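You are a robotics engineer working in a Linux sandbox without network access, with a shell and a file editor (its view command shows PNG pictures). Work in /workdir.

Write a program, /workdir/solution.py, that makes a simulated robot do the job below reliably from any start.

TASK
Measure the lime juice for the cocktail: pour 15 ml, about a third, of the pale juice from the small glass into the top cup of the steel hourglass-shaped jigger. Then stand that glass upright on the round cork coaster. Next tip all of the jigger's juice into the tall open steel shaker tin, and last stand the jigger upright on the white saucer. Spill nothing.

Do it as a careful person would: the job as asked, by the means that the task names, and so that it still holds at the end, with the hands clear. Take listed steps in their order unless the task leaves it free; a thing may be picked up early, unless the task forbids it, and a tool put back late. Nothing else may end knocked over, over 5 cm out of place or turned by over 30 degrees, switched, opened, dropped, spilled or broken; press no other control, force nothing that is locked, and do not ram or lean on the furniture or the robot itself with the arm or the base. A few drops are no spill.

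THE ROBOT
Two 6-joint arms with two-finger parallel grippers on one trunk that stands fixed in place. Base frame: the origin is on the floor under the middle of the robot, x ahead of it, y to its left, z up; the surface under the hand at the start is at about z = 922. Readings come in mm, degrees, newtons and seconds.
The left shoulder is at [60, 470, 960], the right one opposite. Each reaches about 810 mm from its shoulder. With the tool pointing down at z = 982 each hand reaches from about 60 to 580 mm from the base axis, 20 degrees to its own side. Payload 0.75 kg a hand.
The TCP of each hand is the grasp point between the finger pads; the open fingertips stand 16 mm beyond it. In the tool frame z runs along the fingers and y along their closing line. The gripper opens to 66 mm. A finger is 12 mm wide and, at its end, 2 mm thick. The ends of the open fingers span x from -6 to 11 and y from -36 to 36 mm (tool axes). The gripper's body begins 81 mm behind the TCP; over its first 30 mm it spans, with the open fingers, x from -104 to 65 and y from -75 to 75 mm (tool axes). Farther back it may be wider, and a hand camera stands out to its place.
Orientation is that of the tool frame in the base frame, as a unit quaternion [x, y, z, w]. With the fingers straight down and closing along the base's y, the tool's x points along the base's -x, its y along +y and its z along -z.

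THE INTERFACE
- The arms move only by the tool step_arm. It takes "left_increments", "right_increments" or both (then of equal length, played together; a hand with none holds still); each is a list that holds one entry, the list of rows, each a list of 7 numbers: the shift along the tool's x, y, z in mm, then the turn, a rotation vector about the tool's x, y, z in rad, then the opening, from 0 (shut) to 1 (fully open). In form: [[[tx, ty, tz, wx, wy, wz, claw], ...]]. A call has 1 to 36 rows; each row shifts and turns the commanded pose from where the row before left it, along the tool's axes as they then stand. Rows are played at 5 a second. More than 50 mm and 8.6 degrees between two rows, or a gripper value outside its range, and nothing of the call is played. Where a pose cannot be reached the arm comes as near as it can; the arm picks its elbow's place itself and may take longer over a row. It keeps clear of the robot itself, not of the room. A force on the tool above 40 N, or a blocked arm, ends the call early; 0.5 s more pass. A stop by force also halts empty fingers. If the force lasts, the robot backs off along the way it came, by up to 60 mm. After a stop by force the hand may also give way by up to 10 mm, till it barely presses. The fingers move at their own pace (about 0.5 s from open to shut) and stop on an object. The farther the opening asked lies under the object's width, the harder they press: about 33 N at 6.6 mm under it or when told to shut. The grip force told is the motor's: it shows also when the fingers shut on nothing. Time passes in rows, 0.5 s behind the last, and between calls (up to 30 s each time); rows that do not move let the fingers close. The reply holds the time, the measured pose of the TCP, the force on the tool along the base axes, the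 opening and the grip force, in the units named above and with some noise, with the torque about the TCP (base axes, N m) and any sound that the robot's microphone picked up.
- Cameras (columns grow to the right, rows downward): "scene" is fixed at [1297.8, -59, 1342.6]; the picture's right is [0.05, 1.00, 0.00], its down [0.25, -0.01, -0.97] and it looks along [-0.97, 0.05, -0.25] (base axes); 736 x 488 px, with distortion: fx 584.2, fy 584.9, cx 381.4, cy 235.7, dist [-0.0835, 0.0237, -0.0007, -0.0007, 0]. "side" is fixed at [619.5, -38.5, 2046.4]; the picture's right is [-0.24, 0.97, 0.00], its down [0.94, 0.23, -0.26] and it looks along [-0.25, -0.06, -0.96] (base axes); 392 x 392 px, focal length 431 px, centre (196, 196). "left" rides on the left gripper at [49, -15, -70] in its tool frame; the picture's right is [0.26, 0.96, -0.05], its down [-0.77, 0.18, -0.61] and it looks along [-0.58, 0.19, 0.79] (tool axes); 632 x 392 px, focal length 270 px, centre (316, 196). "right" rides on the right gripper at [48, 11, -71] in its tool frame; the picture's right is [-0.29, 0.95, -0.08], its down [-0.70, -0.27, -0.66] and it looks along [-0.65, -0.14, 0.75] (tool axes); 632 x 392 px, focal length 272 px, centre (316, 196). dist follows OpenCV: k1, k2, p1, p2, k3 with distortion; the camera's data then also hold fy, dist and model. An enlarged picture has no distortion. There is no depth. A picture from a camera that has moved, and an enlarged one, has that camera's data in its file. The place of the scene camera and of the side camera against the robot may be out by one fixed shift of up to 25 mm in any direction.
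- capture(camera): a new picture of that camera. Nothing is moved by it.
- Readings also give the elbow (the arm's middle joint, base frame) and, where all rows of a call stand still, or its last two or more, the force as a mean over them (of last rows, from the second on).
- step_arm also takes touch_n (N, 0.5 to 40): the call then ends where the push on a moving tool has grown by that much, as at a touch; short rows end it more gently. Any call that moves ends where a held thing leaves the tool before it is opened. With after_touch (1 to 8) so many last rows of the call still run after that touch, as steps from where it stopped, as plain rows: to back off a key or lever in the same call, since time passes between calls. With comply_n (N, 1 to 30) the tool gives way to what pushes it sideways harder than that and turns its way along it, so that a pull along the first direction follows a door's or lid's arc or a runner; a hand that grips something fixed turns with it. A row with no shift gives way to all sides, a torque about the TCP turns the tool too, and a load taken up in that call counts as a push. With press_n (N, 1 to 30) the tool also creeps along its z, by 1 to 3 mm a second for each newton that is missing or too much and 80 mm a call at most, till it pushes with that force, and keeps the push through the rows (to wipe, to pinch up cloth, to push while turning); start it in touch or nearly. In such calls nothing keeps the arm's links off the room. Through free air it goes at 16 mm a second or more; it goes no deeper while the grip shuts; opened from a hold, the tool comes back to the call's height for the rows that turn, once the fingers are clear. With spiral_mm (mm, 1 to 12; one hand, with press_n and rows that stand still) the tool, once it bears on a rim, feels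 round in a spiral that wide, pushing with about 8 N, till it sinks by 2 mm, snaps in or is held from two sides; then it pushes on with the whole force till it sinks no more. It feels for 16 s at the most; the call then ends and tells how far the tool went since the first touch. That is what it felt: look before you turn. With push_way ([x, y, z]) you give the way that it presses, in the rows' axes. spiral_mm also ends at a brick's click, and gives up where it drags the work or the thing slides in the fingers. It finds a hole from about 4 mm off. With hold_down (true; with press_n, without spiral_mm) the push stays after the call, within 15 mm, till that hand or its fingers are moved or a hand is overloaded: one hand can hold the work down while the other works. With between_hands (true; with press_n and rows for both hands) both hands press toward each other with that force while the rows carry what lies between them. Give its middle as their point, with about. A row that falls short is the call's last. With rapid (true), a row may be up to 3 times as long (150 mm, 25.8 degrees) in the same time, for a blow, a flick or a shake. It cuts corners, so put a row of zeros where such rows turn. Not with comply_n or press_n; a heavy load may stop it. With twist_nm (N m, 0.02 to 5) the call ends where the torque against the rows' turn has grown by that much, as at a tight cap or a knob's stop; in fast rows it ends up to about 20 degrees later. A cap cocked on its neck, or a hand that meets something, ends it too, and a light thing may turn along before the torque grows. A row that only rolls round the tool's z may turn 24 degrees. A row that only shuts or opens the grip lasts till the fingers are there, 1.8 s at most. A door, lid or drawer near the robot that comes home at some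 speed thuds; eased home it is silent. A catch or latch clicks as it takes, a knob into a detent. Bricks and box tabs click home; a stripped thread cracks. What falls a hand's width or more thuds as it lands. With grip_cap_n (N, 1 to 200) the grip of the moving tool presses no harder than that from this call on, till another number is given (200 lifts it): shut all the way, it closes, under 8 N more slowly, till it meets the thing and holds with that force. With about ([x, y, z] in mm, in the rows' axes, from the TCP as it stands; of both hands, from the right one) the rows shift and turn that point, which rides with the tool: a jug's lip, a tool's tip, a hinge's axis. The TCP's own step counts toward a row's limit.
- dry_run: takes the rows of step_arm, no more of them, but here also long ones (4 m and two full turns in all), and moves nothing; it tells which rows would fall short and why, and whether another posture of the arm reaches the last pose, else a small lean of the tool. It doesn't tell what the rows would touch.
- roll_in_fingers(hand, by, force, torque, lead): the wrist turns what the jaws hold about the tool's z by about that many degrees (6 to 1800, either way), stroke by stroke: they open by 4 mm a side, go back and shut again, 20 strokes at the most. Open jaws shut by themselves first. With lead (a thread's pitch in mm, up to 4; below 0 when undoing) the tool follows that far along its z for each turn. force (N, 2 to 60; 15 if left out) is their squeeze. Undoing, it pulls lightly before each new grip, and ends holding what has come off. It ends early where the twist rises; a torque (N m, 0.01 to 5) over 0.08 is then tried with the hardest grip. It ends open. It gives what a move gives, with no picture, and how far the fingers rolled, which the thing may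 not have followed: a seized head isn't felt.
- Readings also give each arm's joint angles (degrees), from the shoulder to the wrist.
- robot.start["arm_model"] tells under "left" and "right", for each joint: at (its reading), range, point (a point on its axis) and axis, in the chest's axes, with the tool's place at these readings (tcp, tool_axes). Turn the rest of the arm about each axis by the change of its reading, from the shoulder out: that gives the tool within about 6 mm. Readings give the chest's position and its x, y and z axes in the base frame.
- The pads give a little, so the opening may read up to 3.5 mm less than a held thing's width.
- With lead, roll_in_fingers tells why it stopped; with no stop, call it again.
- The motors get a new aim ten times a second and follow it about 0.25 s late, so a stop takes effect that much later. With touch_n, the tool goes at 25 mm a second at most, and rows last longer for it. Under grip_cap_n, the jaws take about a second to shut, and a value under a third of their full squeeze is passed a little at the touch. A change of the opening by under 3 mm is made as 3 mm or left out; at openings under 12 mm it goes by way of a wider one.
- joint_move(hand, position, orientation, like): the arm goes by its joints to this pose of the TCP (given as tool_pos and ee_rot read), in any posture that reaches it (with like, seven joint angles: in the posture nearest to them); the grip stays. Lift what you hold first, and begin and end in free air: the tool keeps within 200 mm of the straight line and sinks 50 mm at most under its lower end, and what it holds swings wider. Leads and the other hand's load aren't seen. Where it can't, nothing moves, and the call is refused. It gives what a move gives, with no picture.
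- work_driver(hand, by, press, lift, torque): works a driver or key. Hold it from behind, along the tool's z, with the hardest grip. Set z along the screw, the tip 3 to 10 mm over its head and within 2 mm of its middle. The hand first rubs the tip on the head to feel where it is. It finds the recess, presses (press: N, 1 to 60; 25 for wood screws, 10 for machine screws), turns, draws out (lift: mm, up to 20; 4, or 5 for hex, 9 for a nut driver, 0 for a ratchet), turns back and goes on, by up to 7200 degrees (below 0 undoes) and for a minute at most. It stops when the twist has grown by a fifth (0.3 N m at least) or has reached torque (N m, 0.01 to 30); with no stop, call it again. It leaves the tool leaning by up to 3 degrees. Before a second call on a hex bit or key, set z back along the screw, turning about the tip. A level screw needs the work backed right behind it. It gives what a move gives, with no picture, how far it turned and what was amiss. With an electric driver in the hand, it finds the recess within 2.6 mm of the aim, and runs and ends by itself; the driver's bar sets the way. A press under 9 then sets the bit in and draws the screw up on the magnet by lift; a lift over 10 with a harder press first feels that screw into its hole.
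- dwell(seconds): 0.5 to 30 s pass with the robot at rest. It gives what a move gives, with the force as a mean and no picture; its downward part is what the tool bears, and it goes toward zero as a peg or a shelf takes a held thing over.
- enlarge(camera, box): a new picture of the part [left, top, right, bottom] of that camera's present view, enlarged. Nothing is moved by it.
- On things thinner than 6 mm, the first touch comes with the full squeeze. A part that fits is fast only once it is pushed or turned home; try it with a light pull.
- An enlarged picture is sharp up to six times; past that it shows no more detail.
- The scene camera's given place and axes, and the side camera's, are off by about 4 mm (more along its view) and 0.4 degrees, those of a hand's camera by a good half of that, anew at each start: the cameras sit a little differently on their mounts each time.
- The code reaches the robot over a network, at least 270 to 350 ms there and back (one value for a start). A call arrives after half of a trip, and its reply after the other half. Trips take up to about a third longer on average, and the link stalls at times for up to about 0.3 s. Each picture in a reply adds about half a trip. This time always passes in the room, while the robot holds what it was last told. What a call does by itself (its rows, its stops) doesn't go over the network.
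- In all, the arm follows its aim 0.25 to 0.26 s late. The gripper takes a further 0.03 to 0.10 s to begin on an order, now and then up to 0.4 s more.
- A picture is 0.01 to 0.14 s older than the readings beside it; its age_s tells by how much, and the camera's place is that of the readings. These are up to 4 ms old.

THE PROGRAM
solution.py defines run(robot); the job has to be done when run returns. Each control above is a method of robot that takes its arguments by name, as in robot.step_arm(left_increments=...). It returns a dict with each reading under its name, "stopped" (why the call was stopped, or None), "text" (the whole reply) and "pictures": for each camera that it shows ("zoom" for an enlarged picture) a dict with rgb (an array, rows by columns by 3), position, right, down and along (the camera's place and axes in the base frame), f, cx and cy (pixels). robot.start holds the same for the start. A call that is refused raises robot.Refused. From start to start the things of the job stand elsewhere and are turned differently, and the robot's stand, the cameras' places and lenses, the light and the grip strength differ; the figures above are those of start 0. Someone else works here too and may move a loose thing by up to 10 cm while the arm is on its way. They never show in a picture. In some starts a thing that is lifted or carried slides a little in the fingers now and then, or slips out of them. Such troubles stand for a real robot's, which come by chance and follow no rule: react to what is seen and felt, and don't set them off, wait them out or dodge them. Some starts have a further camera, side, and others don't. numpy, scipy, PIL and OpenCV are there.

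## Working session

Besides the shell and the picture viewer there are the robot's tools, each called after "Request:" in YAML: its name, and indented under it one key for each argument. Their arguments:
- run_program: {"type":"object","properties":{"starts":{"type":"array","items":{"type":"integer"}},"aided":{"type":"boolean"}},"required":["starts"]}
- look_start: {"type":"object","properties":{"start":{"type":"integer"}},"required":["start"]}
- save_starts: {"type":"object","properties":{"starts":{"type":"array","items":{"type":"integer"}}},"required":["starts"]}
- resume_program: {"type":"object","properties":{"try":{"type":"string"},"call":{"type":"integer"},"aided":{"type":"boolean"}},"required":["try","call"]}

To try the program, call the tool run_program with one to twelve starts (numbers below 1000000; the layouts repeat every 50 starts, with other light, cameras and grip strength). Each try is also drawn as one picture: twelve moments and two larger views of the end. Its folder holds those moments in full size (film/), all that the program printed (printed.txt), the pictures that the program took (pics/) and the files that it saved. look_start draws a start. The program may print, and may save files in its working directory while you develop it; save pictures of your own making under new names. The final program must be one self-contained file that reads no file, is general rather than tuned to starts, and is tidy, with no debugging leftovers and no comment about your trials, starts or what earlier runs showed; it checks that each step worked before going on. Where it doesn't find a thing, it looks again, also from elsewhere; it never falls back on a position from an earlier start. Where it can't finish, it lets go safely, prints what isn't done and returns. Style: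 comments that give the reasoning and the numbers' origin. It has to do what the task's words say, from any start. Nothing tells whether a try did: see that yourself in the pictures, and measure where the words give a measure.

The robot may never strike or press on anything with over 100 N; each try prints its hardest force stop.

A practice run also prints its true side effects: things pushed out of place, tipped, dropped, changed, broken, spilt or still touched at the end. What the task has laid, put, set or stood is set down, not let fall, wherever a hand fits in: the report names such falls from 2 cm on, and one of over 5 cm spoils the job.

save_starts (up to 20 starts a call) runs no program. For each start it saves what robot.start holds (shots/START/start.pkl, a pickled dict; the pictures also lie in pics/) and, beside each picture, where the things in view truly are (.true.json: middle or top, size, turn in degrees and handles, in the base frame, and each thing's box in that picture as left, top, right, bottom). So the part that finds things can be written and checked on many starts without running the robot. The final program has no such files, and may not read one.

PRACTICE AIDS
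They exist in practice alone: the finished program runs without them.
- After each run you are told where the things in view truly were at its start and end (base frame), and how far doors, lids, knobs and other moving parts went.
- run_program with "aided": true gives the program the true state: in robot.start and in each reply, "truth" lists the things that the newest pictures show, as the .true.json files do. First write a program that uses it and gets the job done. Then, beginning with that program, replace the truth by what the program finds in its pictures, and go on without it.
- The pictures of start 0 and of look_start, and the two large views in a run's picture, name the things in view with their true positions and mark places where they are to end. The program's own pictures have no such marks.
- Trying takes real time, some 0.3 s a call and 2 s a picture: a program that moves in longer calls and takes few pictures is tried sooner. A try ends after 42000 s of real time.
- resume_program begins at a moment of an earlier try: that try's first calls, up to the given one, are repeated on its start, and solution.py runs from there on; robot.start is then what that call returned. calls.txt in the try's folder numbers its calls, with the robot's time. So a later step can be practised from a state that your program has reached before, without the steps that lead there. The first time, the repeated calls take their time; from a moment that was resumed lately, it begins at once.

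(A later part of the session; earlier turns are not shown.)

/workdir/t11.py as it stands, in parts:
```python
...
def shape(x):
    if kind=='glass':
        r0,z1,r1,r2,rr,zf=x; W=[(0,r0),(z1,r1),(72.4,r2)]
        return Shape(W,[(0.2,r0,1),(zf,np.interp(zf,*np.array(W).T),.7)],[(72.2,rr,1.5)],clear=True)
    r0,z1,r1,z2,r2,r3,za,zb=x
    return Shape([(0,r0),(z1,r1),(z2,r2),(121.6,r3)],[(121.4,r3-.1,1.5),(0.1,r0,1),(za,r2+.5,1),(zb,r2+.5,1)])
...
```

```bash
cd /workdir; cat parts/60_job.py
```

```text
# ---------------------------------------------------------------------------------------------
# The job
# ---------------------------------------------------------------------------------------------

ATTEMPTS = 10  # at each of the two vessels
MOST_SLIDE = 16  # a vessel that has slid farther in the fingers is set down and taken anew
EMPTY = 10  # fingers that shut to less than this hold nothing
HEADROOM = 13  # a vessel is leant and righted this much higher than it pours: a moving arm strays


class Job:
    def __init__(self, robot):
        self.robot, self.counter = robot, Counter(robot)
        self.poured = self.unread = 0.0  # the ml seen in the jigger, and those meant to run since
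        self.stirred = self.emptied = False  # whether the juice has been moved, and is in the tin
        # By how much the glass has proved steeper than it was seen to be, and how it was held then.
        self.tilt_error, self.last_grip = 0.0, None
        self.reaching = None  # the arm whose open fingers are round a vessel, and its slope out
        self.hold = self.origin = None  # how and from where the last vessel was taken
        self.setbacks = 0  # with the present vessel

    def travel(self, arm, q, vessel=None):
        """Take an empty hand to a posture, round whatever is in the way; warily if to a vessel."""
        if abs(q - arm.joints).max() > 3:
            path = Planner(self.counter, arm).route(
                arm.joints, q, (-40, -40, -40, -60, -40, -60), (40, 10, 30, 60, 40, 60))
            self.advance(arm, path, TRAVELLING, vessel)

    def carry(self, arm, frame):
        """Take the held vessel to a frame, upright all the way."""
        heading = bearing(arm.load.R[:, 0])
        goal = np.r_[frame.p, heading + wrapped(bearing(frame.R[:, 0]) - heading)]
        path = Planner(self.counter, arm).route(
            np.r_[arm.load.p, heading], goal, (-150, -150, 0, -50), (150, 150, 250, 50))
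        self.advance(arm, path, CARRYING, arm.load)

    def advance(self, arm, path, speed, vessel):
        """Follow the path. For a vessel, halt 150 mm before its end to see if all is as it was."""
        tcps = links(arm.shoulder, path)[2].p
        near = np.argmax(length(tcps - tcps[-1]) < 150) if vessel else 0
        if near:
            places, grip = {thing: thing.p for thing in self.counter.standing}, arm.grip
            arm.follow(path[:near], speed)
            self.counter.look([arm], vessel)
            for thing, place in places.items():
                if length(thing.p - place) > 20:
                    raise Trouble(f"the {thing.kind} has been moved")
            if arm.load and length(arm.grip.p - grip.p) > 15:
                raise Trouble(f"the {vessel.kind} has moved in the fingers")
        arm.follow(path[near:], speed)

    def go_and_see(self, arm, postures):
        """Take the easiest of the postures to look from, and after each setback another."""
        self.travel(arm, postures[min(4 * self.setbacks, len(postures) - 1)])

    def look_over(self, arm, thing):
        """Look down at a thing from a safe height."""
        self.go_and_see(arm, Planner(self.counter, arm).viewpoints(
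            thing.axis_point(0.5), (300, 380, 480), (55, 45, 65, 35)))
        self.counter.look([arm], thing)
        self.travel(arm, REST)

    def confirm(self, arms, thing, within, close=False):
        """Make sure that the thing is in sight and within so many mm of where it was."""
        was = thing.p
        views = self.counter.look(arms, thing, close)
        if thing in self.counter.standing and not self.counter.shows(views, thing):
            raise Trouble(f"the {thing.kind} is not to be seen", thing)
        if length(thing.p - was) > within:
            raise Trouble(f"the {thing.kind} is not where it was")
        return views

    def take(self, arm, vessel, hold):
        """Close in on the vessel by sight, grip it and lift it."""
        planner = Planner(self.counter, arm, vessel, hold)
        strain, heading, slope = planner.best_stand(vessel.p)
        if strain > IMPOSSIBLE:
            raise Trouble(f"the {arm.side} hand has no room at the {vessel.kind}")

        def short_by(mm):
            return backed(Frame(vessel.p, about(Z, heading)) @ planner.grip.inverse(), mm, slope)

        self.travel(arm, arm.solve(short_by(STAND_OFF)), vessel)
        self.confirm([arm], vessel, 15)
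        # The open fingers clear the glass by 4 mm a side, so look again just short of it.
        self.reaching = arm, slope
        arm.line(short_by(48), within=2.5)
        views = self.confirm([arm], vessel, 10)
        if not self.stirred:  # once moved, the juice shows some 3 mm higher
            read_level(views, vessel, self.counter.things)
            vessel.ml, self.stirred = volume_at(vessel.level), True
        arm.line(short_by(40), within=2.5)
        arm.line(short_by(hold.width / 25), within=1.5)  # the fingers draw a wide vessel in a bit
        arm.set_opening(hold.width + 3)  # a short last stroke doesn't jolt it
        arm.set_opening(0)
        LOG("width", arm.width, hold.width * vessel.size, "slope", slope)  #D
        if abs(arm.width - hold.width * vessel.size) > 5:
            raise Trouble(f"the fingers have missed the {vessel.kind}")
        arm.load, arm.grip, self.reaching = vessel, planner.grip, None
        self.hold, self.origin, self.tilt_error, self.last_grip = hold, vessel.p, 0.0, None
        vessel.level = None  # in the hand it sways
        arm.line(lifted(arm.tool), within=8)
        self.counter.look([arm])
        self.check_hold(arm)

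    def check_hold(self, arm):
        if arm.width < EMPTY or length(arm.grip(self.hold.height * Z)) > MOST_SLIDE:
            raise BadHold(f"the {arm.load.kind} has slid in the fingers")

    def put(self, arm, base=None, foot=None):
        """Stand the held vessel on the base, or else on the counter with its foot there."""
        vessel = arm.load

        def seat():
            return base.p + SEAT * Z if base else foot

        strain, heading, slope = Planner(self.counter, arm).best_stand(seat(), base)
        LOG("put", strain, heading, slope)  #D
        if strain > IMPOSSIBLE:
            raise BadHold(f"the {arm.side} hand has no room to set the {vessel.kind} down")

        def seated():
            return Frame(seat(), about(Z, heading)) @ arm.grip.inverse()

        self.carry(arm, raised(lifted(seated()), 10) @ arm.grip)
        self.confirm([arm], base or vessel, 15)
        arm.line(raised(seated(), 20))
        arm.line(raised(seated(), 8), within=3)
        arm.lower()
        LOG("lowered", vessel.p - seat(), vessel.tilt); TRUTH(self.counter)  #D
        if vessel.p[2] > seat()[2] + 7:
            raise Trouble(f"the {vessel.kind} has come to rest too high")
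        vessel.place(Frame((*vessel.p[:2], seat()[2])))
        arm.load, self.reaching = None, (arm, slope)
        self.withdraw()
        views = self.confirm([arm], vessel, 15)
        if vessel.kind == "glass":
            read_level(views, vessel, self.counter.things)

    def put_aside(self, arm):
        """Stand the held vessel on the counter, at a spot that is near and easy."""
        planner = Planner(self.counter, arm)

        def cost(spot):
            return planner.best_stand(spot)[0] + length(spot - arm.load.p) / 25

        self.put(arm, foot=min(free_spots(self.counter, arm.load, self.origin), key=cost))

    def withdraw(self):
        """Open the fingers that are round a vessel and draw them back."""
        if self.reaching:
            arm, slope = self.reaching
            arm.set_opening(FULL_OPENING)
            arm.line(backed(raised(arm.tool, 4), STAND_OFF, slope))
            self.reaching = None

    def post_watcher(self, arm, target, path):
        """Bring the other hand's camera to where it sees the target's mouth past the arm's path."""
        watcher = self.counter.other(arm)
        planner = Planner(self.counter, watcher)
        centres, radii = arm.balls(path[[0, 4, -1]], arm.width)
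        planner.other += list(zip(centres[1:].reshape(-1, 3), np.tile(radii, 2)))[1::2]
        load = (links(arm.shoulder, path[0])[2] @ arm.grip)(np.outer((20, 55), Z))
        blockers = np.vstack([centres[0], load]), np.r_[radii, 30, 30]
        self.go_and_see(watcher, planner.viewpoints(
            target.axis_point(0.95), (180, 230, 290, 360, 450), (50, 42, 58, 66, 34, 26), blockers))
        return watcher

    def bring_to(self, arm, target):
        """Carry the held vessel to the target's side. Gives the pour's path, ever up to date."""
        self.check_hold(arm)
        strain, way = Planner(self.counter, arm).best_pour(target)
        LOG("pour", strain, way)  #D
        if strain > IMPOSSIBLE:
            raise BadHold(f"the {arm.side} hand has no room over the {target.kind}")

        def path(higher=0):
            planner = Planner(self.counter, arm)
            paths, _ = planner.pour_paths(target, way + [[0, 0, 0, higher]])
            if planner.rate(paths, True, target)[0] > IMPOSSIBLE:
                raise Trouble(f"the way over the {target.kind} is no longer free")
            return paths[0]

        self.carry(arm, links(arm.shoulder, path(HEADROOM)[0])[2] @ arm.grip)
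        return path

    @contextmanager
    def poised(self, arms, target, path):
        """Poise the lip of the first arm's vessel over the target by sight; right it afterward."""
        self.check_hold(arms[0])
        arm, approach = arms[0], path(HEADROOM)[:5]
        try:
            arm.follow(approach, CREEPING)
            self.confirm(arms, target, 10, close=True)
            for _ in range(4):
                arm.settle(path()[4], 1.5)
                self.confirm(arms, target, 10, close=True)
                off = arm.tool.p - links(arm.shoulder, path()[4])[2].p
                LOG("poised off", off)  #D
                if length(off) < target.shape.radius / 8:
                    break
            if length(off) > target.shape.radius / 3:
                raise Trouble(f"the {arm.load.kind} won't keep still over the {target.kind}")
            CHECKPOINT(self.counter, arm.load.kind + ("2" if arm.load.ml and self.poured else ""))  #D
            yield
        finally:
            arm.follow(approach[4:], CREEPING)
            arm.follow(approach[3::-1], CARRYING)

    def tip(self, arm, tilts):
        """Roll the held vessel through these tilts, one for each row."""
        arm.roll(arm.joints[5] + roll_for(arm.tool, arm.grip, np.asarray(tilts)))

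    def dose(self, arm, wanted):
        """Let that many ml run from the poised glass."""
        glass = arm.load
        if self.last_grip:  # a swing that shows only now may have been there, and made up for
            self.tilt_error += np.clip((arm.tool @ self.last_grip).tilt - glass.tilt, 0, 3)
        self.unread, self.last_grip = wanted, arm.grip
        LOG("dose", wanted, "of", glass.ml, "from", glass.tilt, "err", self.tilt_error)  #D
        self.tip(arm, dose_tilts(glass.ml, wanted) - self.tilt_error)

    def measure(self, arm, jigger):
        """Pour most of the measure, read the jigger, and top it up: too much can't be undone."""
        glass, path = arm.load, self.bring_to(arm, jigger)
        arms = [arm, self.post_watcher(arm, jigger, path())]
        self.confirm(arms, jigger, 15)
        for _ in range(5):
            if not self.unread:
                with self.poised(arms, jigger, path):
                    self.dose(arm, (MEASURE if self.poured else FIRST_POUR) - self.poured)
            ran = max(self.read(arms, jigger) - self.poured, self.unread / 4)
            # A degree adds 0.7 times its root to a dose. Half of a miss is chance and won't recur.
            self.tilt_error += (ran - self.unread) / 2 / (0.7 * np.sqrt(self.unread))
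            self.poured, self.unread, glass.ml = self.poured + ran, 0, glass.ml - ran
            LOG("POURED", self.poured)  #D
            SHOW("wet", self.counter.view("scene", [(jigger.axis_point(.1), 130)]), [])  #D
            if self.poured > MEASURE - SHORTFALL:
                return
        raise Trouble("the jigger doesn't fill")

    def read(self, arms, jigger):
        """The ml in the jigger, from close views by the scene camera and the watching hand."""
        self.confirm(arms, jigger, 100)
        views = [self.counter.view(name, [(jigger.axis_point(0.85), 45)])
                 for name in ("scene", arms[1].side)]
        views = [view for view in views if view]
        for view in views:
            view.camera = copy(view.camera)
            fit([view], [jigger], shifts_of([view.camera], 2), self.counter.things, (5, 3, 2, 1))
            SHOW("read", view, self.counter.things)  #D
        return read_jigger(views, jigger, self.counter.things)

    def empty(self, arm, tin):
        """Tip the jigger past level: briskly, so that nothing creeps back along its side."""
        jigger, path = arm.load, self.bring_to(arm, tin)
        self.confirm([arm], tin, 15)
        with self.poised([arm], tin, path):
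            self.tip(arm, np.linspace(jigger.tilt, pour_of(jigger).last, 8)[1:])
            self.robot.dwell(seconds=2)
            self.counter.look([arm], jigger, close=True)
            SHOW("empty", self.counter.view("scene", [(jigger.axis_point(.8), 70)]), self.counter.things)  #D
            self.emptied = jigger.tilt > 95
        if not self.emptied:
            raise Trouble("the jigger has not been tipped far enough")

    def recover(self, trouble):
        """Get the hands clear after a trouble, and look from elsewhere for what wasn't seen."""
        counter = self.counter
        for arm in counter.arms.values():
            if arm.load:
                arm.set_opening(0)
                if arm.width < EMPTY:  # it has slipped out
                    arm.load.place(Frame((*arm.load.axis_point(0.5)[:2], counter.z)))
                    arm.load, self.reaching = None, (arm, 0)
                    arm.line(raised(arm.tool, 30))  # the fingertips may be in its mouth
                elif arm.load.p[2] < counter.z + 25:
                    arm.line(lifted(arm.tool))
        self.withdraw()
        holding = [arm for arm in counter.arms.values() if arm.load]
        free = [arm for arm in counter.arms.values() if not arm.load]
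        counter.look(holding)
        for arm in free:
            self.travel(arm, REST)
        if holding and isinstance(trouble, BadHold):
            self.put_aside(holding[0])
        if getattr(trouble, "unseen", None):
            self.look_over(free[self.setbacks % len(free)], trouble.unseen)

    def stands_on(self, vessel, base):
        return vessel in self.counter.standing and length(vessel.p - base.p) < 20

    def serve(self, vessel, target, base):
        """Pour from the vessel into the target unless that is done, then stand it on the base."""
        counter, leg, trouble, self.setbacks = self.counter, None, None, 0
        pour = self.measure if vessel.kind == "glass" else self.empty

        def due():
            return self.poured <= MEASURE - SHORTFALL if pour == self.measure else not self.emptied

        while trouble or due() or not self.stands_on(vessel, base):
            try:
                if trouble:
                    self.recover(trouble)
                    trouble = None
                elif vessel in counter.standing:
                    for arm in counter.arms.values():
                        self.travel(arm, REST)
                    counter.look()
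                    leg = next_leg(counter, vessel, target if due() else None, base)
                    self.take(leg.arm, vessel, leg.hold)
                elif leg.pours and due():
                    pour(leg.arm, target)
                else:
                    self.travel(counter.other(leg.arm), REST)
                    self.put(leg.arm, base if leg.foot is None else None, leg.foot)
            except (Trouble, self.robot.Refused) as error:
                trouble, self.setbacks = error, self.setbacks + 1
                LOG("TROUBLE", trouble)  #D
                if self.setbacks == ATTEMPTS:
                    raise
                print(f"Trying again: {trouble}.")

    def work(self):
        counter = self.counter
        counter.survey()
        glass, jigger, tin, saucer, coaster = (counter[kind] for kind in OF_THE_JOB)
        self.look_over(counter.arms["right"], jigger)  # its reach can be planned once it has seen
        for _ in range(2):  # the second time only if something has been disturbed meanwhile
            self.serve(glass, jigger, coaster)
            self.serve(jigger, tin, saucer)
            for arm in counter.arms.values():
                self.travel(arm, REST)
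            counter.look()

    def let_go(self):
        """Stand down what is still held and draw the hands back, as far as that can be done."""
        for arm in self.counter.arms.values():
            with suppress(Trouble, self.robot.Refused):
                self.withdraw()
                if arm.load:
                    self.put_aside(arm)
                self.travel(arm, REST)

    def undone(self):
        """The steps that are not done."""
        found = {thing.kind: thing for thing in self.counter.things}
        glass, jigger, _, saucer, coaster = map(found.get, OF_THE_JOB)
        steps = {f"measure 15 ml (the jigger got {self.poured:.0f})": abs(self.poured - MEASURE) < 3,
                 "stand the glass on the coaster": coaster and self.stands_on(glass, coaster),
                 "tip the jigger into the tin": self.emptied,
                 "stand the jigger on the saucer": saucer and self.stands_on(jigger, saucer)}
        return [step for step, done in steps.items() if not done]


def run(robot):
    job = Job(robot)
    try:
        job.work()
    except (Trouble, robot.Refused) as trouble:
        print(f"Giving up: {trouble}.")
        job.let_go()
    undone = job.undone()
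    print(f"Not done: {'; '.join(undone)}." if undone else f"Done, with {job.poured:.1f} ml.")
```

```bash
cd /workdir; cat parts/45_counter.py; cat fake_move.py halfside.py parts/01_debug.py
```

```text
# ---------------------------------------------------------------------------------------------
# Keeping track of the counter
# ---------------------------------------------------------------------------------------------

# From these postures the left hand, high above all bottles, overlooks the counter.
OVERVIEWS = np.array([(-22, 0, 46, 0, 85, -165), (-40, 10, 36, 0, 75, -165),
                      (-58, 10, 36, 0, 80, -165)], float)
MIRRORED = (-1, 1, 1, -1, 1, -1)  # turns the one arm's posture into the other's
FIXED_CAMERA = Doubt(15, 0.4, 2.5)  # as told: up to 25 mm and about 0.4 degrees
# Corners of a finger, outward from its pad, with some room for the camera's mounting.
FINGER = np.array([(x, y, z) for z, xs, ys in [(18, (-6, 11), (-1, 5)), (-52, (-30, 30), (4, 29))]
                   for x in xs for y in ys], float)


class Counter:
    """What is known of the things on the counter, and the cameras that tell it."""

    def __init__(self, robot):
        self.robot, self.pictures = robot, robot.start["pictures"]
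        self.arms = {side: Arm(robot, side) for side in ("left", "right")}
        self.fixed = {name: stated_camera(self.pictures[name])
                      for name in ("side", "scene") if name in self.pictures}
        self.things, self.z = [], COUNTER_Z
        for side, arm in self.arms.items():
            # The open fingers in its picture tell where the camera truly sits on the hand.
            fit([View(self.pictures[side], arm.mount)], [OpenFingers()],
                shifts_of([arm.mount], 2.5), reaches=(8, 6, 4, 3, 2))

    def __getitem__(self, kind):
        return next(thing for thing in self.things if thing.kind == kind)

    @property
    def standing(self):
        held = [arm.load for arm in self.arms.values()]
        return [thing for thing in self.things if thing not in held]

    def other(self, arm):
        return self.arms["right" if arm.side == "left" else "left"]

    def view(self, name, subjects=(), tiles=1):
        """A new view, enlarged on the subjects, each a middle and a radius; None if out of sight.

        With tiles it is joined from that many enlargements each way, for more detail.
        """
        arm, stated = self.arms.get(name), self.pictures[name]
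        camera = arm.tool @ arm.mount if arm else self.fixed[name]
        low, high = np.zeros(2), np.array(stated["rgb"].shape[1::-1])
        if subjects:
            local = camera.local(np.array([middle for middle, _ in subjects]))
            scale = stated["f"] / np.maximum(local[:, 2:], 1)
            pixels = local[:, :2] * scale + (stated["cx"], stated["cy"])
            radii = scale * [[radius] for _, radius in subjects]
            low, high = np.clip([(pixels - radii).min(0), (pixels + radii).max(0)], low, high)
        if min(high - low) < 16:
            return None
        corners = low + grid(range(tiles), range(tiles)) * (high - low) / tiles
        boxes = np.clip([corners - 3, corners + (high - low) / tiles + 3], low, high)
        parts = [self.robot.enlarge(camera=name, box=box)["pictures"]["zoom"]
                 for box in np.hstack(boxes).astype(int).tolist()]
        view = View(joined(parts), camera)
        for some in self.arms.values():
            if some is arm:
                finger = FINGER + Y * arm.width / 2
                view.mask(hulls=[arm.tool(finger * (1, side, 1)) for side in (1, -1)])
            else:
                view.mask(balls=np.column_stack(some.balls(some.joints, some.width)))
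        return view

    def doubt(self, arm):
        """A hand camera swings about the wrist: by up to 6 degrees till the arm is calibrated."""
        wrist = arm.mount.local(-HAND * Z)
        if arm.load:  # that hides too much for the picture to know better than the joints
            return Doubt(4, 0.1, 0, wrist)
        return Doubt(4, 0.8, 0, wrist) if arm.sightings else Doubt(15, 4, 8, wrist)

    def calibrate(self, arm, readings, view):
        depths = [view.camera.local(thing.axis_point(0.5))[2] for thing in self.standing
                  if (matched_share([view], thing, self.things) or 0) > 0.25]
        if depths:
            arm.calibrate(readings, view.camera, min(depths))

    def survey(self):
        """Find all things and the counter's height, and bring the cameras into line."""
        for arm in self.arms.values():
            arm.follow([REST], TRAVELLING)
        hand_views = {}
        # The right hand looks too if some thing of the job doesn't show clearly without it.
        for arm, postures in zip(self.arms.values(), (OVERVIEWS, OVERVIEWS * MIRRORED)):
            for posture in postures:
                arm.follow(np.linspace(arm.joints, posture, 20), TRAVELLING)
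                hand_views[self.view(arm.side)] = arm, arm.readings
            arm.follow(np.vstack([np.linspace(arm.joints, postures[0], 20),
                                  np.linspace(postures[0], REST, 20)]), TRAVELLING)
            doubts = {self.view(name, tiles=3 if name == "side" else 2): FIXED_CAMERA
                      for name in self.fixed}
            doubts.update({view: self.doubt(some) for view, (some, _) in hand_views.items()})
            self.things, clear = find_layout(doubts)
            if clear == len(OF_THE_JOB):
                break
        for kind in set(OF_THE_JOB) - {thing.kind for thing in self.things}:
            raise Trouble(f"the {kind} could not be found")
        self.z, glass = self.things[0].p[2], self["glass"]
        read_level(list(doubts), glass, self.things)
        glass.ml = volume_at(glass.level)
        for view, (arm, readings) in hand_views.items():
            self.calibrate(arm, readings, view)
        for t in self.things: LOG(t.kind, t.p, t.size, matched_share(list(doubts), t, self.things))  #D
        for v in doubts: SHOW("survey", v, self.things)  #D

    def track(self, views, thing):
        """Seek a thing that doesn't show where it was. True if it clearly stands elsewhere."""
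        views = coarse(views, thing)
        others = [other for other in self.things if other is not thing]
        if (matched_share(views, thing, others) or 1) > 0.27:
            return False
        steps = np.arange(-120, 121, 60)  # it may have been moved by 100 mm
        clutter = 0.1 if thing.kind in OF_THE_JOB else 0.2  # those must be found even if faint
        places, found = evidence_map(views, thing.kind, thing.p[2],
                                     thing.p[:2] + grid(steps, steps), others, clutter)
        found[places[:, 0] < PATCHES[0, 0] - 30] = -np.inf  # off the counter
        for other in self.standing:
            if other is not thing and abs(other.p[2] - thing.p[2]) < SEAT / 2:
                found[overlaps(thing.kind, places, other)] = -np.inf
        moved = found.max() > 30 + 2 * max(evidence(views, thing, others, clutter=0.1)[0], 0)
        LOG("  track", thing.kind, matched_share(views, thing, others), "found", found.max(), places[found.argmax()] - thing.p, "MOVED" if moved else "")  #D
        if moved:
            thing.p = places[found.argmax()]
        return moved

    def track_load(self, arm, views):
        """Find the load in the views, the first its hand's. True if it has moved in the fingers.

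        The pads let it slide along them, farthest downward, and swing about their closing line.
        """
        load, tool = arm.load, views[0].camera @ arm.mount.inverse()
        slides = grid(np.arange(-20, 31, 2), [0], np.arange(-14, 31, 2)) @ tool.R.T
        drop = min(30, load.p[2] - self.z + 4)  # at 40 the juice's edge would pass for the rim
        sunk = (length(slides[:, :2]) < 10) & (slides[:, 2] < 0) & (slides[:, 2] > -drop)
        slides = slides[sunk | (length(slides) < 20)]
        swings = np.arange(-24, 25, 3)

        def moved(slide, swing):
            trial = copy(load)
            trial.move(slide, np.radians(swing) * tool.R[:, 1], tool.p)
            return trial

        def refined(i, j):
            trial = moved(slides[j], swings[i])
            freedoms = shifts_of([trial], 0.5)
            if swings[i]:
                freedoms += turns_of([trial], 1, tool.p, [tool.R[:, 1]])
            fit(views, [trial], freedoms, self.standing, (2, 1.5, 1, 0.7))
            return evidence(views, trial, self.standing)[0] + found[i, j], trial

        # A small move is likelier, and stray edges can speak for a swing by up to 30.
        costs = length(slides) + (30 * (swings != 0) + abs(swings))[:, None]
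        found = [evidence(coarse(views, load), moved(ORIGIN, swing), self.standing, slides, 1.2)
                 for swing in swings] - costs
        picks = np.unravel_index([costs.argmin(), *np.argsort(-found, None)[:7]], costs.shape)
        _, best = max(map(refined, *picks), key=lambda pair: pair[0])
        slid = length(best.p - load.p) + length(best.axis_point(1) - load.axis_point(1)) > 3
        LOG("  load", len(views), (best(load.local(tool.p)) - tool.p) @ tool.R, np.degrees(rotation_vector(best.R @ load.R.T) @ tool.R[:, 1]), "SLID" if slid else "")  #D
        load.place(best)
        arm.grip = tool.inverse() @ load
        return slid

    def align(self, arm, view, others):
        """Shift a hand's camera to where it best sees the things and the others see its load."""
        view.camera.place(arm.tool @ arm.mount)
        if not arm.sightings:
            return self.doubt(arm).align(view, self.standing)
        arm.carry_along()
        shifts = grid(*[np.arange(-18, 19, 3)] * 3)
        found = sum(evidence(coarse([view], thing), thing, self.things, -shifts, 1.2)
                    for thing in self.standing) - 0.15 * length(shifts) ** 2
        if arm.load and others:
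            found += evidence(coarse(others, arm.load), arm.load, self.things, shifts, 1.2)
        freedoms = self.doubt(arm).freedoms(view.camera, arm.load)
        Freedom(freedoms[0].frames, shifts[found.argmax()]).apply(1)
        fit([view] + others, self.things, freedoms, self.things, (8, 5, 3))

    def look(self, arms=(), subject=None, close=False):
        """Bring all up to date by these hands' cameras and the fixed ones, and give the views."""
        framed = [subject] if close else self.things
        around = [(thing.axis_point(0.7), 140) for thing in framed]
        hands = {arm: self.view(arm.side) for arm in arms}
        views = [self.view(name, around) for name in self.fixed]
        views = [view for view in views if view] + list(hands.values())
        for _ in range(2):
            changes = []
            for arm, view in hands.items():
                others = [other for other in views if other is not view]
                self.align(arm, view, others)
                if arm.load:
                    changes.append(self.track_load(arm, [view] + others))
            changes += [self.track(views, thing) for thing in self.standing if thing in framed]
            if not any(changes):
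                break
        freedoms = [f for thing in self.standing if thing in framed
                    for f in shifts_of([thing], 2, (X, Y))]
        for arm, view in hands.items():
            freedoms += self.doubt(arm).freedoms(view.camera, arm.load)
        fit(views, self.things, freedoms, self.things)
        for arm, view in hands.items():
            was, subject = arm.tool, subject or arm.load  #D
            arm.calibrate(arm.readings, view.camera, length((arm.load or subject).p - view.camera.p))
            LOG("look", arm.side, subject.kind, "tool", arm.tool.p - was.p, np.degrees(rotation_vector(arm.tool.R @ was.R.T)), "shares", np.array([matched_share([v.coarse(subject.p)], subject, self.things) or -1 for v in views]))  #D
            arm.carry_along()
            if arm.load: LOG("  grip", arm.grip.inverse().p, np.degrees(np.arcsin(arm.grip.R[1:, 2])), "tilt", arm.load.tilt, np.array([matched_share([v.coarse(arm.load.p)], arm.load, self.things) or -1 for v in views]))  #D
        TRUTH(self, [SHOW("look", v, self.things) for v in views][0])  #D
        return views

    def shows(self, views, thing):
        """Whether the thing is where it is thought: it matches by 0.2 or more, else about 0.05."""
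        return (matched_share(coarse(views, thing), thing, self.things) or 0) > 0.16
_run0 = run
def run(robot):
    "test: as each goal is set out for, its believed place is displaced, as if it had just been moved"
    rng = np.random.default_rng(int(robot.start["pictures"]["scene"]["rgb"].sum())); done = set()
    def wrap(name):
        f = getattr(Job, name)
        def g(self, arm, thing=None, *a, **k):
            if thing is not None and (name, thing.kind) not in done:
                done.add((name, thing.kind))
                for _ in range(200):
                    an = rng.uniform(0, 6.3); d = rng.uniform(30, 100) * np.array([np.cos(an), np.sin(an), 0]); p = thing.p + d
                    if 290 < p[0] < 660 and all(length(p - o.p) > o.shape.radius + thing.shape.radius + 25 for o in self.counter.things if o is not thing):
                        thing.p = p; LOG("FAKE", name, thing.kind, d); break
            return f(self, arm, thing, *a, **k)
        setattr(Job, name, g)
    for name in ("take", "bring_to", "put"): wrap(name)
    _run0(robot)
_run1 = run
def run(robot):
    if int(robot.start["pictures"]["scene"]["rgb"].sum()) % 2: robot.start["pictures"].pop("side", None); print("no side")
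    _run1(robot)
import pickle as _pk, time as _tm
np.set_printoptions(linewidth=250, suppress=True, precision=1)
_N = [0, 0]; _T0 = _tm.process_time()
def LOG(*a):
    _N[1] = __import__("resource").getrusage(0).ru_maxrss // 1024; open("rss.txt", "a").write(f"{_N[1]} {a[0]}\n")
    print(f"[{_tm.process_time()-_T0:.0f}]", *[f"{x:.2f}" if isinstance(x, (float, np.floating)) else x for x in a], file=open("log.txt", "a"))
def LOGMOVE(arm, n):
    r = arm.reply; s = arm.side
    snd = [l for l in r["text"].split("\n") if "sound" in l.lower() or "heard" in l.lower()]
    print(f"t{r['time']:.0f} {s[0]} n{n} tcp", arm.tool.p, "q", arm.readings.round(), "lag", (arm.readings - arm.command), "F", r[s + "_contact_force"], "w", r[s + "_width"], r[s + "_grip_force"], r["stopped"] or "", snd or "", file=open("moves.txt", "a"))
    if r["stopped"] or snd: LOG("STOP/SOUND", r["time"], r["stopped"], snd)
def DRAW(v, things, s=1):
    im = cv2.resize((v.rgb[..., ::-1] * (.7 + .3 * v.shown[..., None]) + [60, 0, 0] * (1 - v.shown[..., None])).astype(np.uint8), None, fx=s, fy=s, interpolation=cv2.INTER_CUBIC)
    for th in things:
        for u in v.project(v.trace(th, things)[0]):
            if abs(u).max() < 5000: cv2.circle(im, tuple(int(k) for k in (((u + .5) * s - .5) * 16).round()), 12, (0, 0, 255), -1, cv2.LINE_AA, 4)
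    return im
def SHOW(tag, v, things, **extra):
    _N[0] += 1; n = f"v{_N[0]:03d}_{tag}"
    cv2.imwrite(n + ".jpg", DRAW(v, things))
    _pk.dump(dict(png=cv2.imencode(".png", v.rgb)[1], f=v.f, cx=v.centre[0] + .5, cy=v.centre[1] + .5, p=v.camera.p, R=v.camera.R, shown=cv2.imencode(".png", v.shown)[1], things=[(t.kind, t.p, t.R, t.size) for t in things], **extra), open(n + ".pkl", "wb"))
    return n
def CHECKPOINT(c, tag):
    fr = lambda f: None if f is None else (f.p, f.R)
    st = dict(pics={k: dict(p, rgb=p["rgb"].shape) for k, p in c.pictures.items()}, things=[(t.kind, t.p, t.R, t.size, (t.level, t.ml)) for t in c.things], z=c.z, fixed={k: fr(v) for k, v in c.fixed.items()},
              arms={k: dict(errors=a.errors, sightings=[(s[0], fr(s[1]), *s[2:]) for s in a.sightings], lags=a.lags, senses=a.senses, command=a.command, opening=a.opening, mount=fr(a.mount), grip=fr(a.grip), load=a.load.kind if a.load else None) for k, a in c.arms.items()})
    _pk.dump(st, open(f"ck_{tag}.pkl", "wb")); LOG("CHECKPOINT", tag, c.robot.dwell(seconds=0.51)["time"])
def RESTORE(robot, blob):
    import base64
    st, pics = _pk.loads(base64.b64decode(blob)); c = Counter.__new__(Counter); c.robot = robot
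    c.pictures = {k: dict(p, rgb=np.zeros(p["rgb"], np.uint8)) for k, p in pics.items()}; c.z = st["z"]; c.things = []
    for k, p, R, s, l in st["things"]:
        t = Thing(k, p, R); t.size = s; t.level, t.ml = l; c.things.append(t)
    c.fixed = {k: Frame(*v) for k, v in st["fixed"].items()}; c.arms = {}
    robot.start["pictures"] = c.pictures
    for k, d in st["arms"].items():
        a = c.arms[k] = Arm(robot, k); a.__dict__.update(d)
        a.mount = Frame(*d["mount"]); a.grip = d["grip"] and Frame(*d["grip"]); a.load = d["load"] and c[d["load"]]
        a.sightings = [(s[0], Frame(*s[1]), *s[2:]) for s in d["sightings"]]
    return c

_NAMES = {'glass': 'lime juice glass', 'jigger': 'jigger', 'tin': 'shaker tin', 'saucer': 'salt saucer', 'coaster': 'coaster'}
def TRUTH(c, tag=""):
    if "truth" not in c.robot.start: return LOG("  ", tag)
    tr = c.robot.capture(camera="scene")["truth"]; d = {}
    for k, n in _NAMES.items():
        for t in [t for t in tr if t["name"] == n][:1]:
            d[k[:3]] = (c[k].axis_point(.5) - t["centre"]) if "centre" in t else (c[k].p + 6 * Z - t["top"])
    m = np.median(list(d.values()), 0)
    LOG("  ", tag, *[f"TILT {t['tilt']} mine {c[k].tilt:.1f}" for k, n in _NAMES.items() for t in tr if t["name"] == n and c[k] not in c.standing], "mine-true", *[x for k, v in d.items() if length(v - m) > 1.8 for x in (k, v - m)])
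```

```bash
cd /workdir; ls runs | tail -8; for s in 83; do d=runs/044_start$s; cat $d/printed.txt | cut -c1-220; grep -nE "FAKE|TROUBLE|leg|put|route|POURED|width|lower" $d/log.txt | cut -c1-200 | tail -60; tail -12 $d/moves.txt | cut -c1-220; done
```

```text
043_start81
043_start82
044_start83
044_start84
044_start85
044_start86
044_start88
044_start89
Trying again: the glass has been moved.
Trying again: the jigger is not where it was.
Trying again: the coaster has been moved.
Trying again: the jigger has been moved.
Trying again: the tin has been moved.
Trying again: the saucer has been moved.
Giving up: row 5 steps farther than a row can; nothing moved.
Done, with 15.1 ml.
18:[49] route right 200 0.00
22:[51] route right 200 0.00
23:[51] route left 200 0.00
25:[58] leg glass 1.82 (0, 1) right Hold(pitch=35, height=36, width=58) take 0.77 pour 0.79 put 0.27 [373.2 -29.9 935.4]
26:[58] FAKE take glass [-91.4 -25.9   0. ]
27:[59] route right 200 0.15
32:[61] TROUBLE the glass has been moved
34:[62] route right 200 0.00
36:[69] leg glass 1.83 (0, 1) right Hold(pitch=35, height=36, width=58) take 0.77 pour 0.79 put 0.27 [373.2 -29.7 935.4]
37:[70] route right 200 0.25
48:[73] width 57.50 58.07 slope 0.00
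55:[75] FAKE bring_to jigger [-4.1 37.2  0. ]
58:[76] route right 200 0.59
59:[77] route left 200 0.00
69:[80] TROUBLE the jigger is not where it was
75:[82] route left 200 0.00
78:[84] route right 200 1.76
79:[85] route left 200 0.12
112:[93] POURED 10.08
139:[101] POURED 12.51
165:[107] POURED 13.72
192:[114] POURED 15.06
193:[115] route left 200 0.00
194:[115] FAKE put coaster [-63.2  39.6   0. ]
195:[115] put 0.12 48.00 0.00
198:[120] route right 900 1.99
206:[122] TROUBLE the coaster has been moved
212:[124] put 0.12 40.00 0.00
214:[124] route right 200 2.01
220:[126] lower [-5.3 -6.7 -6.7 -6.9]
221:[126] lowered [1.8 0.7 0.1] 0.98
227:[128] route right 200 0.00
229:[132] leg jigger 3.51 (0, 1) right Hold(pitch=22, height=74, width=17) take 0.26 pour 2.24 put 1.01 [ 724.2 -198.8  935.4]
230:[132] FAKE take jigger [-88.   23.3   0. ]
231:[133] route right 200 0.09
236:[134] TROUBLE the jigger has been moved
238:[135] route right 200 0.00
240:[139] leg jigger 3.44 (0, 1) right Hold(pitch=22, height=74, width=17) take 0.26 pour 2.26 put 0.92 [ 724.2 -198.8  935.4]
241:[139] route right 200 0.00
251:[142] width 16.80 16.83 slope 0.00
257:[143] FAKE bring_to tin [59.1 -5.5  0. ]
260:[144] route right 200 0.30
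268:[147] TROUBLE the tin has been moved
277:[150] route right 200 0.06
302:[156] FAKE put saucer [-79.3  23.7   0. ]
303:[156] put 0.29 -4.00 0.00
305:[157] route right 200 1.95
313:[159] TROUBLE the saucer has been moved
319:[160] put 0.78 -8.00 0.00
321:[161] route right 200 2.23
332:[163] lower [-5.7 -5.8 -6.1 -6.2]
333:[163] lowered [ 0.9 -1.4  0.5] 1.18
338:[165] route right 200 0.18
339:[166] route right 200 0.18
t532 r n4 tcp [ 532.  -225.2 1146.4] q [ 41.   2.  97. -70.  37.  80.] lag [-0.3  0.9  0.3  1.1  0.2 -1. ] F [-4.8, -6.5, -7.7] w 16.4 33.6  
t538 r n8 tcp [ 578.1 -198.6 1124.5] q [ 43.  16.  82. -72.  48.  85.] lag [-0.5 -0.6  0.9  1.  -0.6 -1.2] F [-13.5, -13.3, -5.3] w 16.4 33.2  
t544 r n12 tcp [ 710.7 -197.2 1049.7] q [ 34.  43.  53. -68.  41.  78.] lag [-0.1  0.   1.   0.5 -0.1 -0.2] F [-20.9, -14.9, -1.9] w 16.4 33.2  
t549 r n8 tcp [ 725.6 -199.5 1035.7] q [ 33.  47.  48. -67.  41.  76.] lag [ 0.  -0.   0.8  0.2  0.1 -0.2] F [-23.9, -14.1, -1.4] w 16.4 32.8  
t552 r n7 tcp [ 725.3 -200.2 1018.1] q [ 33.  47.  50. -69.  40.  80.] lag [ 0.   0.2 -0.2  0.3  0.4 -0.3] F [2.9, 4.5, 4.4] w 16.4 32.8  
t553 r n2 tcp [ 724.9 -200.9 1012.4] q [ 33.  47.  51. -70.  40.  81.] lag [-0.1  0.   0.   0.6 -0.1 -0.6] F [5.8, 5.1, 4.4] w 16.4 32.9  
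t554 r n2 tcp [ 725.3 -200.8 1012.3] q [ 33.  48.  51. -71.  40.  81.] lag [-0.1 -0.1 -0.4  0.6  0.  -0.9] F [3.1, 3.5, 6.2] w 16.4 32.9  
t556 r n2 tcp [ 725.7 -200.6 1012. ] q [ 33.  48.  51. -72.  40.  82.] lag [-0.1 -0.2 -0.5  0.3  0.  -0.9] F [7.7, 6.5, 8.2] w 16.4 32.7  
t557 r n2 tcp [ 726.  -200.4 1011.8] q [ 33.  48.  51. -73.  40.  83.] lag [-0.1 -0.4 -0.7  0.   0.  -1.1] F [12.1, 9.5, 8.8] w 16.4 32.8  
t558 r n3 tcp [ 725.7 -200.1 1012.1] q [ 33.  47.  52. -73.  39.  82.] lag [-0.2  1.6  0.5  0.5 -0.3 -0.7] F [-7.5, -5.8, -4.5] w 16.4 32.9  
t560 r n4 tcp [ 725.9 -200.3 1013.2] q [ 33.  47.  52. -73.  39.  83.] lag [-0.2  1.7  0.4  0.4 -0.3 -0.3] F [16.6, 12.0, -1.3] w 65.9 0.0  
t564 r n15 tcp [ 645.1 -188.  1049.2] q [ 39.  32.  73. -79.  44.  94.] lag [-0.2  2.8 -0.8  1.   0.2 -0.9] F [19.1, 13.1, -1.9] w 65.9 0.0  
```

```bash
cd /workdir; for s in 86; do d=runs/044_start$s; cat $d/printed.txt | cut -c1-220; grep -nE "FAKE|TROUBLE|leg|put|route|POURED|width|lower|track|STOP" $d/log.txt | cut -c1-200 | tail -32; tail -8 $d/moves.txt | cut -c1-220; done; grep -n -B16 "not to be seen" runs/044_start86/log.txt | cut -c1-200
```

```text
no side
Trying again: the glass has been moved.
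Trying again: the jigger has been moved.
Trying again: the coaster is not where it was.
Trying again: the jigger has been moved.
Trying again: the jigger is not to be seen.
Trying again: row 1 steps farther than a row can; nothing moved.
Trying again: row 1 steps farther than a row can; nothing moved.
Trying again: row 1 steps farther than a row can; nothing moved.
Trying again: row 1 steps farther than a row can; nothing moved.
Trying again: row 1 steps farther than a row can; nothing moved.
Trying again: row 1 steps farther than a row can; nothing moved.
Trying again: row 1 steps farther than a row can; nothing moved.
Giving up: row 1 steps farther than a row can; nothing moved.
Not done: tip the jigger into the tin; stand the jigger on the saucer.
222:[124] TROUBLE the jigger has been moved
224:[125] route right 200 0.00
226:[142] leg jigger 8.56 (0, 1) right Hold(pitch=16, height=74, width=17) take 1.75 pour 0.09 put 6.72 [ 623.1 -114.   911.6]
227:[143] route right 200 1.47
228:[143]   track jigger 0.27 found 63.29 [0. 0. 0.] 
232:[144]   track jigger 0.15 found 25.21 [0. 0. 0.] 
236:[144] TROUBLE the jigger is not to be seen
237:[144]   track jigger 0.25 found 56.57 [0. 0. 0.] 
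239:[145] route right 200 0.18
240:[145] TROUBLE row 1 steps farther than a row can; nothing moved
241:[146]   track jigger 0.25 found 58.93 [0. 0. 0.] 
243:[147] route right 200 0.18
244:[147] TROUBLE row 1 steps farther than a row can; nothing moved
245:[147]   track jigger 0.25 found 56.75 [0. 0. 0.] 
247:[148] route right 200 0.25
248:[148] TROUBLE row 1 steps farther than a row can; nothing moved
249:[148]   track jigger 0.25 found 58.50 [0. 0. 0.] 
251:[149] route right 200 0.25
252:[149] TROUBLE row 1 steps farther than a row can; nothing moved
253:[149]   track jigger 0.25 found 56.71 [0. 0. 0.] 
255:[150] route right 200 0.18
256:[150] TROUBLE row 1 steps farther than a row can; nothing moved
257:[150]   track jigger 0.25 found 56.58 [0. 0. 0.] 
259:[151] route right 200 0.18
260:[151] TROUBLE row 1 steps farther than a row can; nothing moved
261:[151]   track jigger 0.25 found 56.49 [0. 0. 0.] 
263:[152] route right 200 0.25
264:[152] TROUBLE row 1 steps farther than a row can; nothing moved
265:[152]   track jigger 0.25 found 58.59 [0. 0. 0.] 
267:[153] route right 200 0.18
268:[153] TROUBLE row 1 steps farther than a row can; nothing moved
269:[154] route right 200 0.18
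t308 r n3 tcp [352.1  49.3 948.7] q [ 69.  26.  92. -70.  29.  85.] lag [-0.2  1.7  0.5 -0.2 -0.2  0.1] F [0.9, 3.4, -1.3] w 58.0 29.6  
t310 r n4 tcp [352.   49.1 948.4] q [ 69.  26.  92. -70.  29.  85.] lag [-0.2  1.7  0.5  0.  -0.3  0.2] F [0.6, 0.6, -4.3] w 66.0 0.1  
t314 r n15 tcp [ 295.3    5.9 1003. ] q [ 75.  11. 103. -67.  34.  83.] lag [-0.4  2.   0.2 -0.6 -0.5  0.7] F [6.2, 15.6, -3.2] w 66.0 0.1  
t323 r n25 tcp [ 255.3 -469.3 1252.1] q [  0. -30.  80.  -0. 110.  -2.] lag [-0.   0.6  0.7  0.  -0.2  0.1] F [1.4, 2.4, -10.8] w 66.0 0.0  
t346 r n19 tcp [ 434.1  -85.8 1193.5] q [ 53.   8.  69. -23.  56.  34.] lag [-0.3  0.2 -0.4  0.2  0.8 -0.2] F [2.5, 1.4, 8.2] w 66.0 0.1  
t355 r n18 tcp [ 256.2 -469.2 1249.4] q [ -1. -29.  79.  -0. 110.  -3.] lag [-1.   0.6 -0.1  0.3 -0.4 -0.9] F [7.6, 2.0, 12.7] w 66.0 0.0  
t380 r n32 tcp [ 421.9   18.8 1145.7] q [ 69.  24.  77. -97.  53. 103.] lag [-0.2  0.6 -0.6  0.  -0.  -0.1] F [-0.7, 2.8, 4.9] w 66.0 0.0  
t384 r n9 tcp [ 484.1  -12.3 1037.1] q [ 60.  29.  83. -94.  44. 106.] lag [ 1.  -1.7 -0.8 -1.3  0.1 -1.6] F [-7.6, 3.2, 19.2] w 66.0 0.1  
220-[124] look right jigger tool [-3.2 -0.5  3.5] [-0.  -0.3  0.3] shares [ 0.3 -0. ]
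221-[124]    v074_look
222-[124] TROUBLE the jigger has been moved
223-[124]    v076_look
224-[125] route right 200 0.00
225-[125]    v077_look
226-[142] leg jigger 8.56 (0, 1) right Hold(pitch=16, height=74, width=17) take 1.75 pour 0.09 put 6.72 [ 623.1 -114.   911.6]
227-[143] route right 200 1.47
228-[143]   track jigger 0.27 found 63.29 [0. 0. 0.] 
229-[143]   errors [-0.3 -0.6  0.6  0.4  0.   1.9 -2.   0.9 -4.7] last misfit [ 0.2 -0.  -0.4  0.2 -0.1  0.1]
230-[143] look right jigger tool [ 0.4  0.1 -0.9] [ 0.2 -0.1  0.1] shares [ 0.3 -1. ]
231-[143]    v078_look
232-[144]   track jigger 0.15 found 25.21 [0. 0. 0.] 
233-[144]   errors [-0.2  0.3 -0.2  0.3  0.   2.2 -4.8 -1.1 -4.9] last misfit [ 0.7 -0.8  0.7 -0.1  0.6  1.1]
234-[144] look right jigger tool [-1.7  1.7 -4.4] [0.1 0.1 0.1] shares [ 0.2 -0. ]
235-[144]    v080_look
236:[144] TROUBLE the jigger is not to be seen
```

```bash
cd /workdir/runs/044_start86; ls v07[7-9]* v08[0-2]*; python3 -c "
import cv2,numpy as np,glob
fs=sorted(glob.glob('v07[7-9]*.jpg')+glob.glob('v08[0-1]*.jpg'))
ims=[cv2.imread(f) for f in fs];print([(f,i.shape) for f,i in zip(fs,ims)])
ims=[cv2.resize(i,(760,int(760*i.shape[0]/i.shape[1]))) for i in ims]
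H=max(i.shape[0] for i in ims)
ims=[np.pad(i,((0,H-i.shape[0]),(0,0),(0,0))) for i in ims]
if len(ims)%2: ims.append(ims[0]*0)
cv2.imwrite('/workdir/pics/m.jpg',np.vstack([np.hstack(ims[i:i+2]) for i in range(0,len(ims),2)]))
"
```

```text
v077_look.jpg
v077_look.pkl
v078_look.jpg
v078_look.pkl
v079_look.jpg
v079_look.pkl
v080_look.jpg
v080_look.pkl
v081_look.jpg
v081_look.pkl
v082_look.jpg
v082_look.pkl
[('v077_look.jpg', (486, 736, 3)), ('v078_look.jpg', (486, 736, 3)), ('v079_look.jpg', (392, 632, 3)), ('v080_look.jpg', (486, 736, 3)), ('v081_look.jpg', (392, 632, 3))]
```

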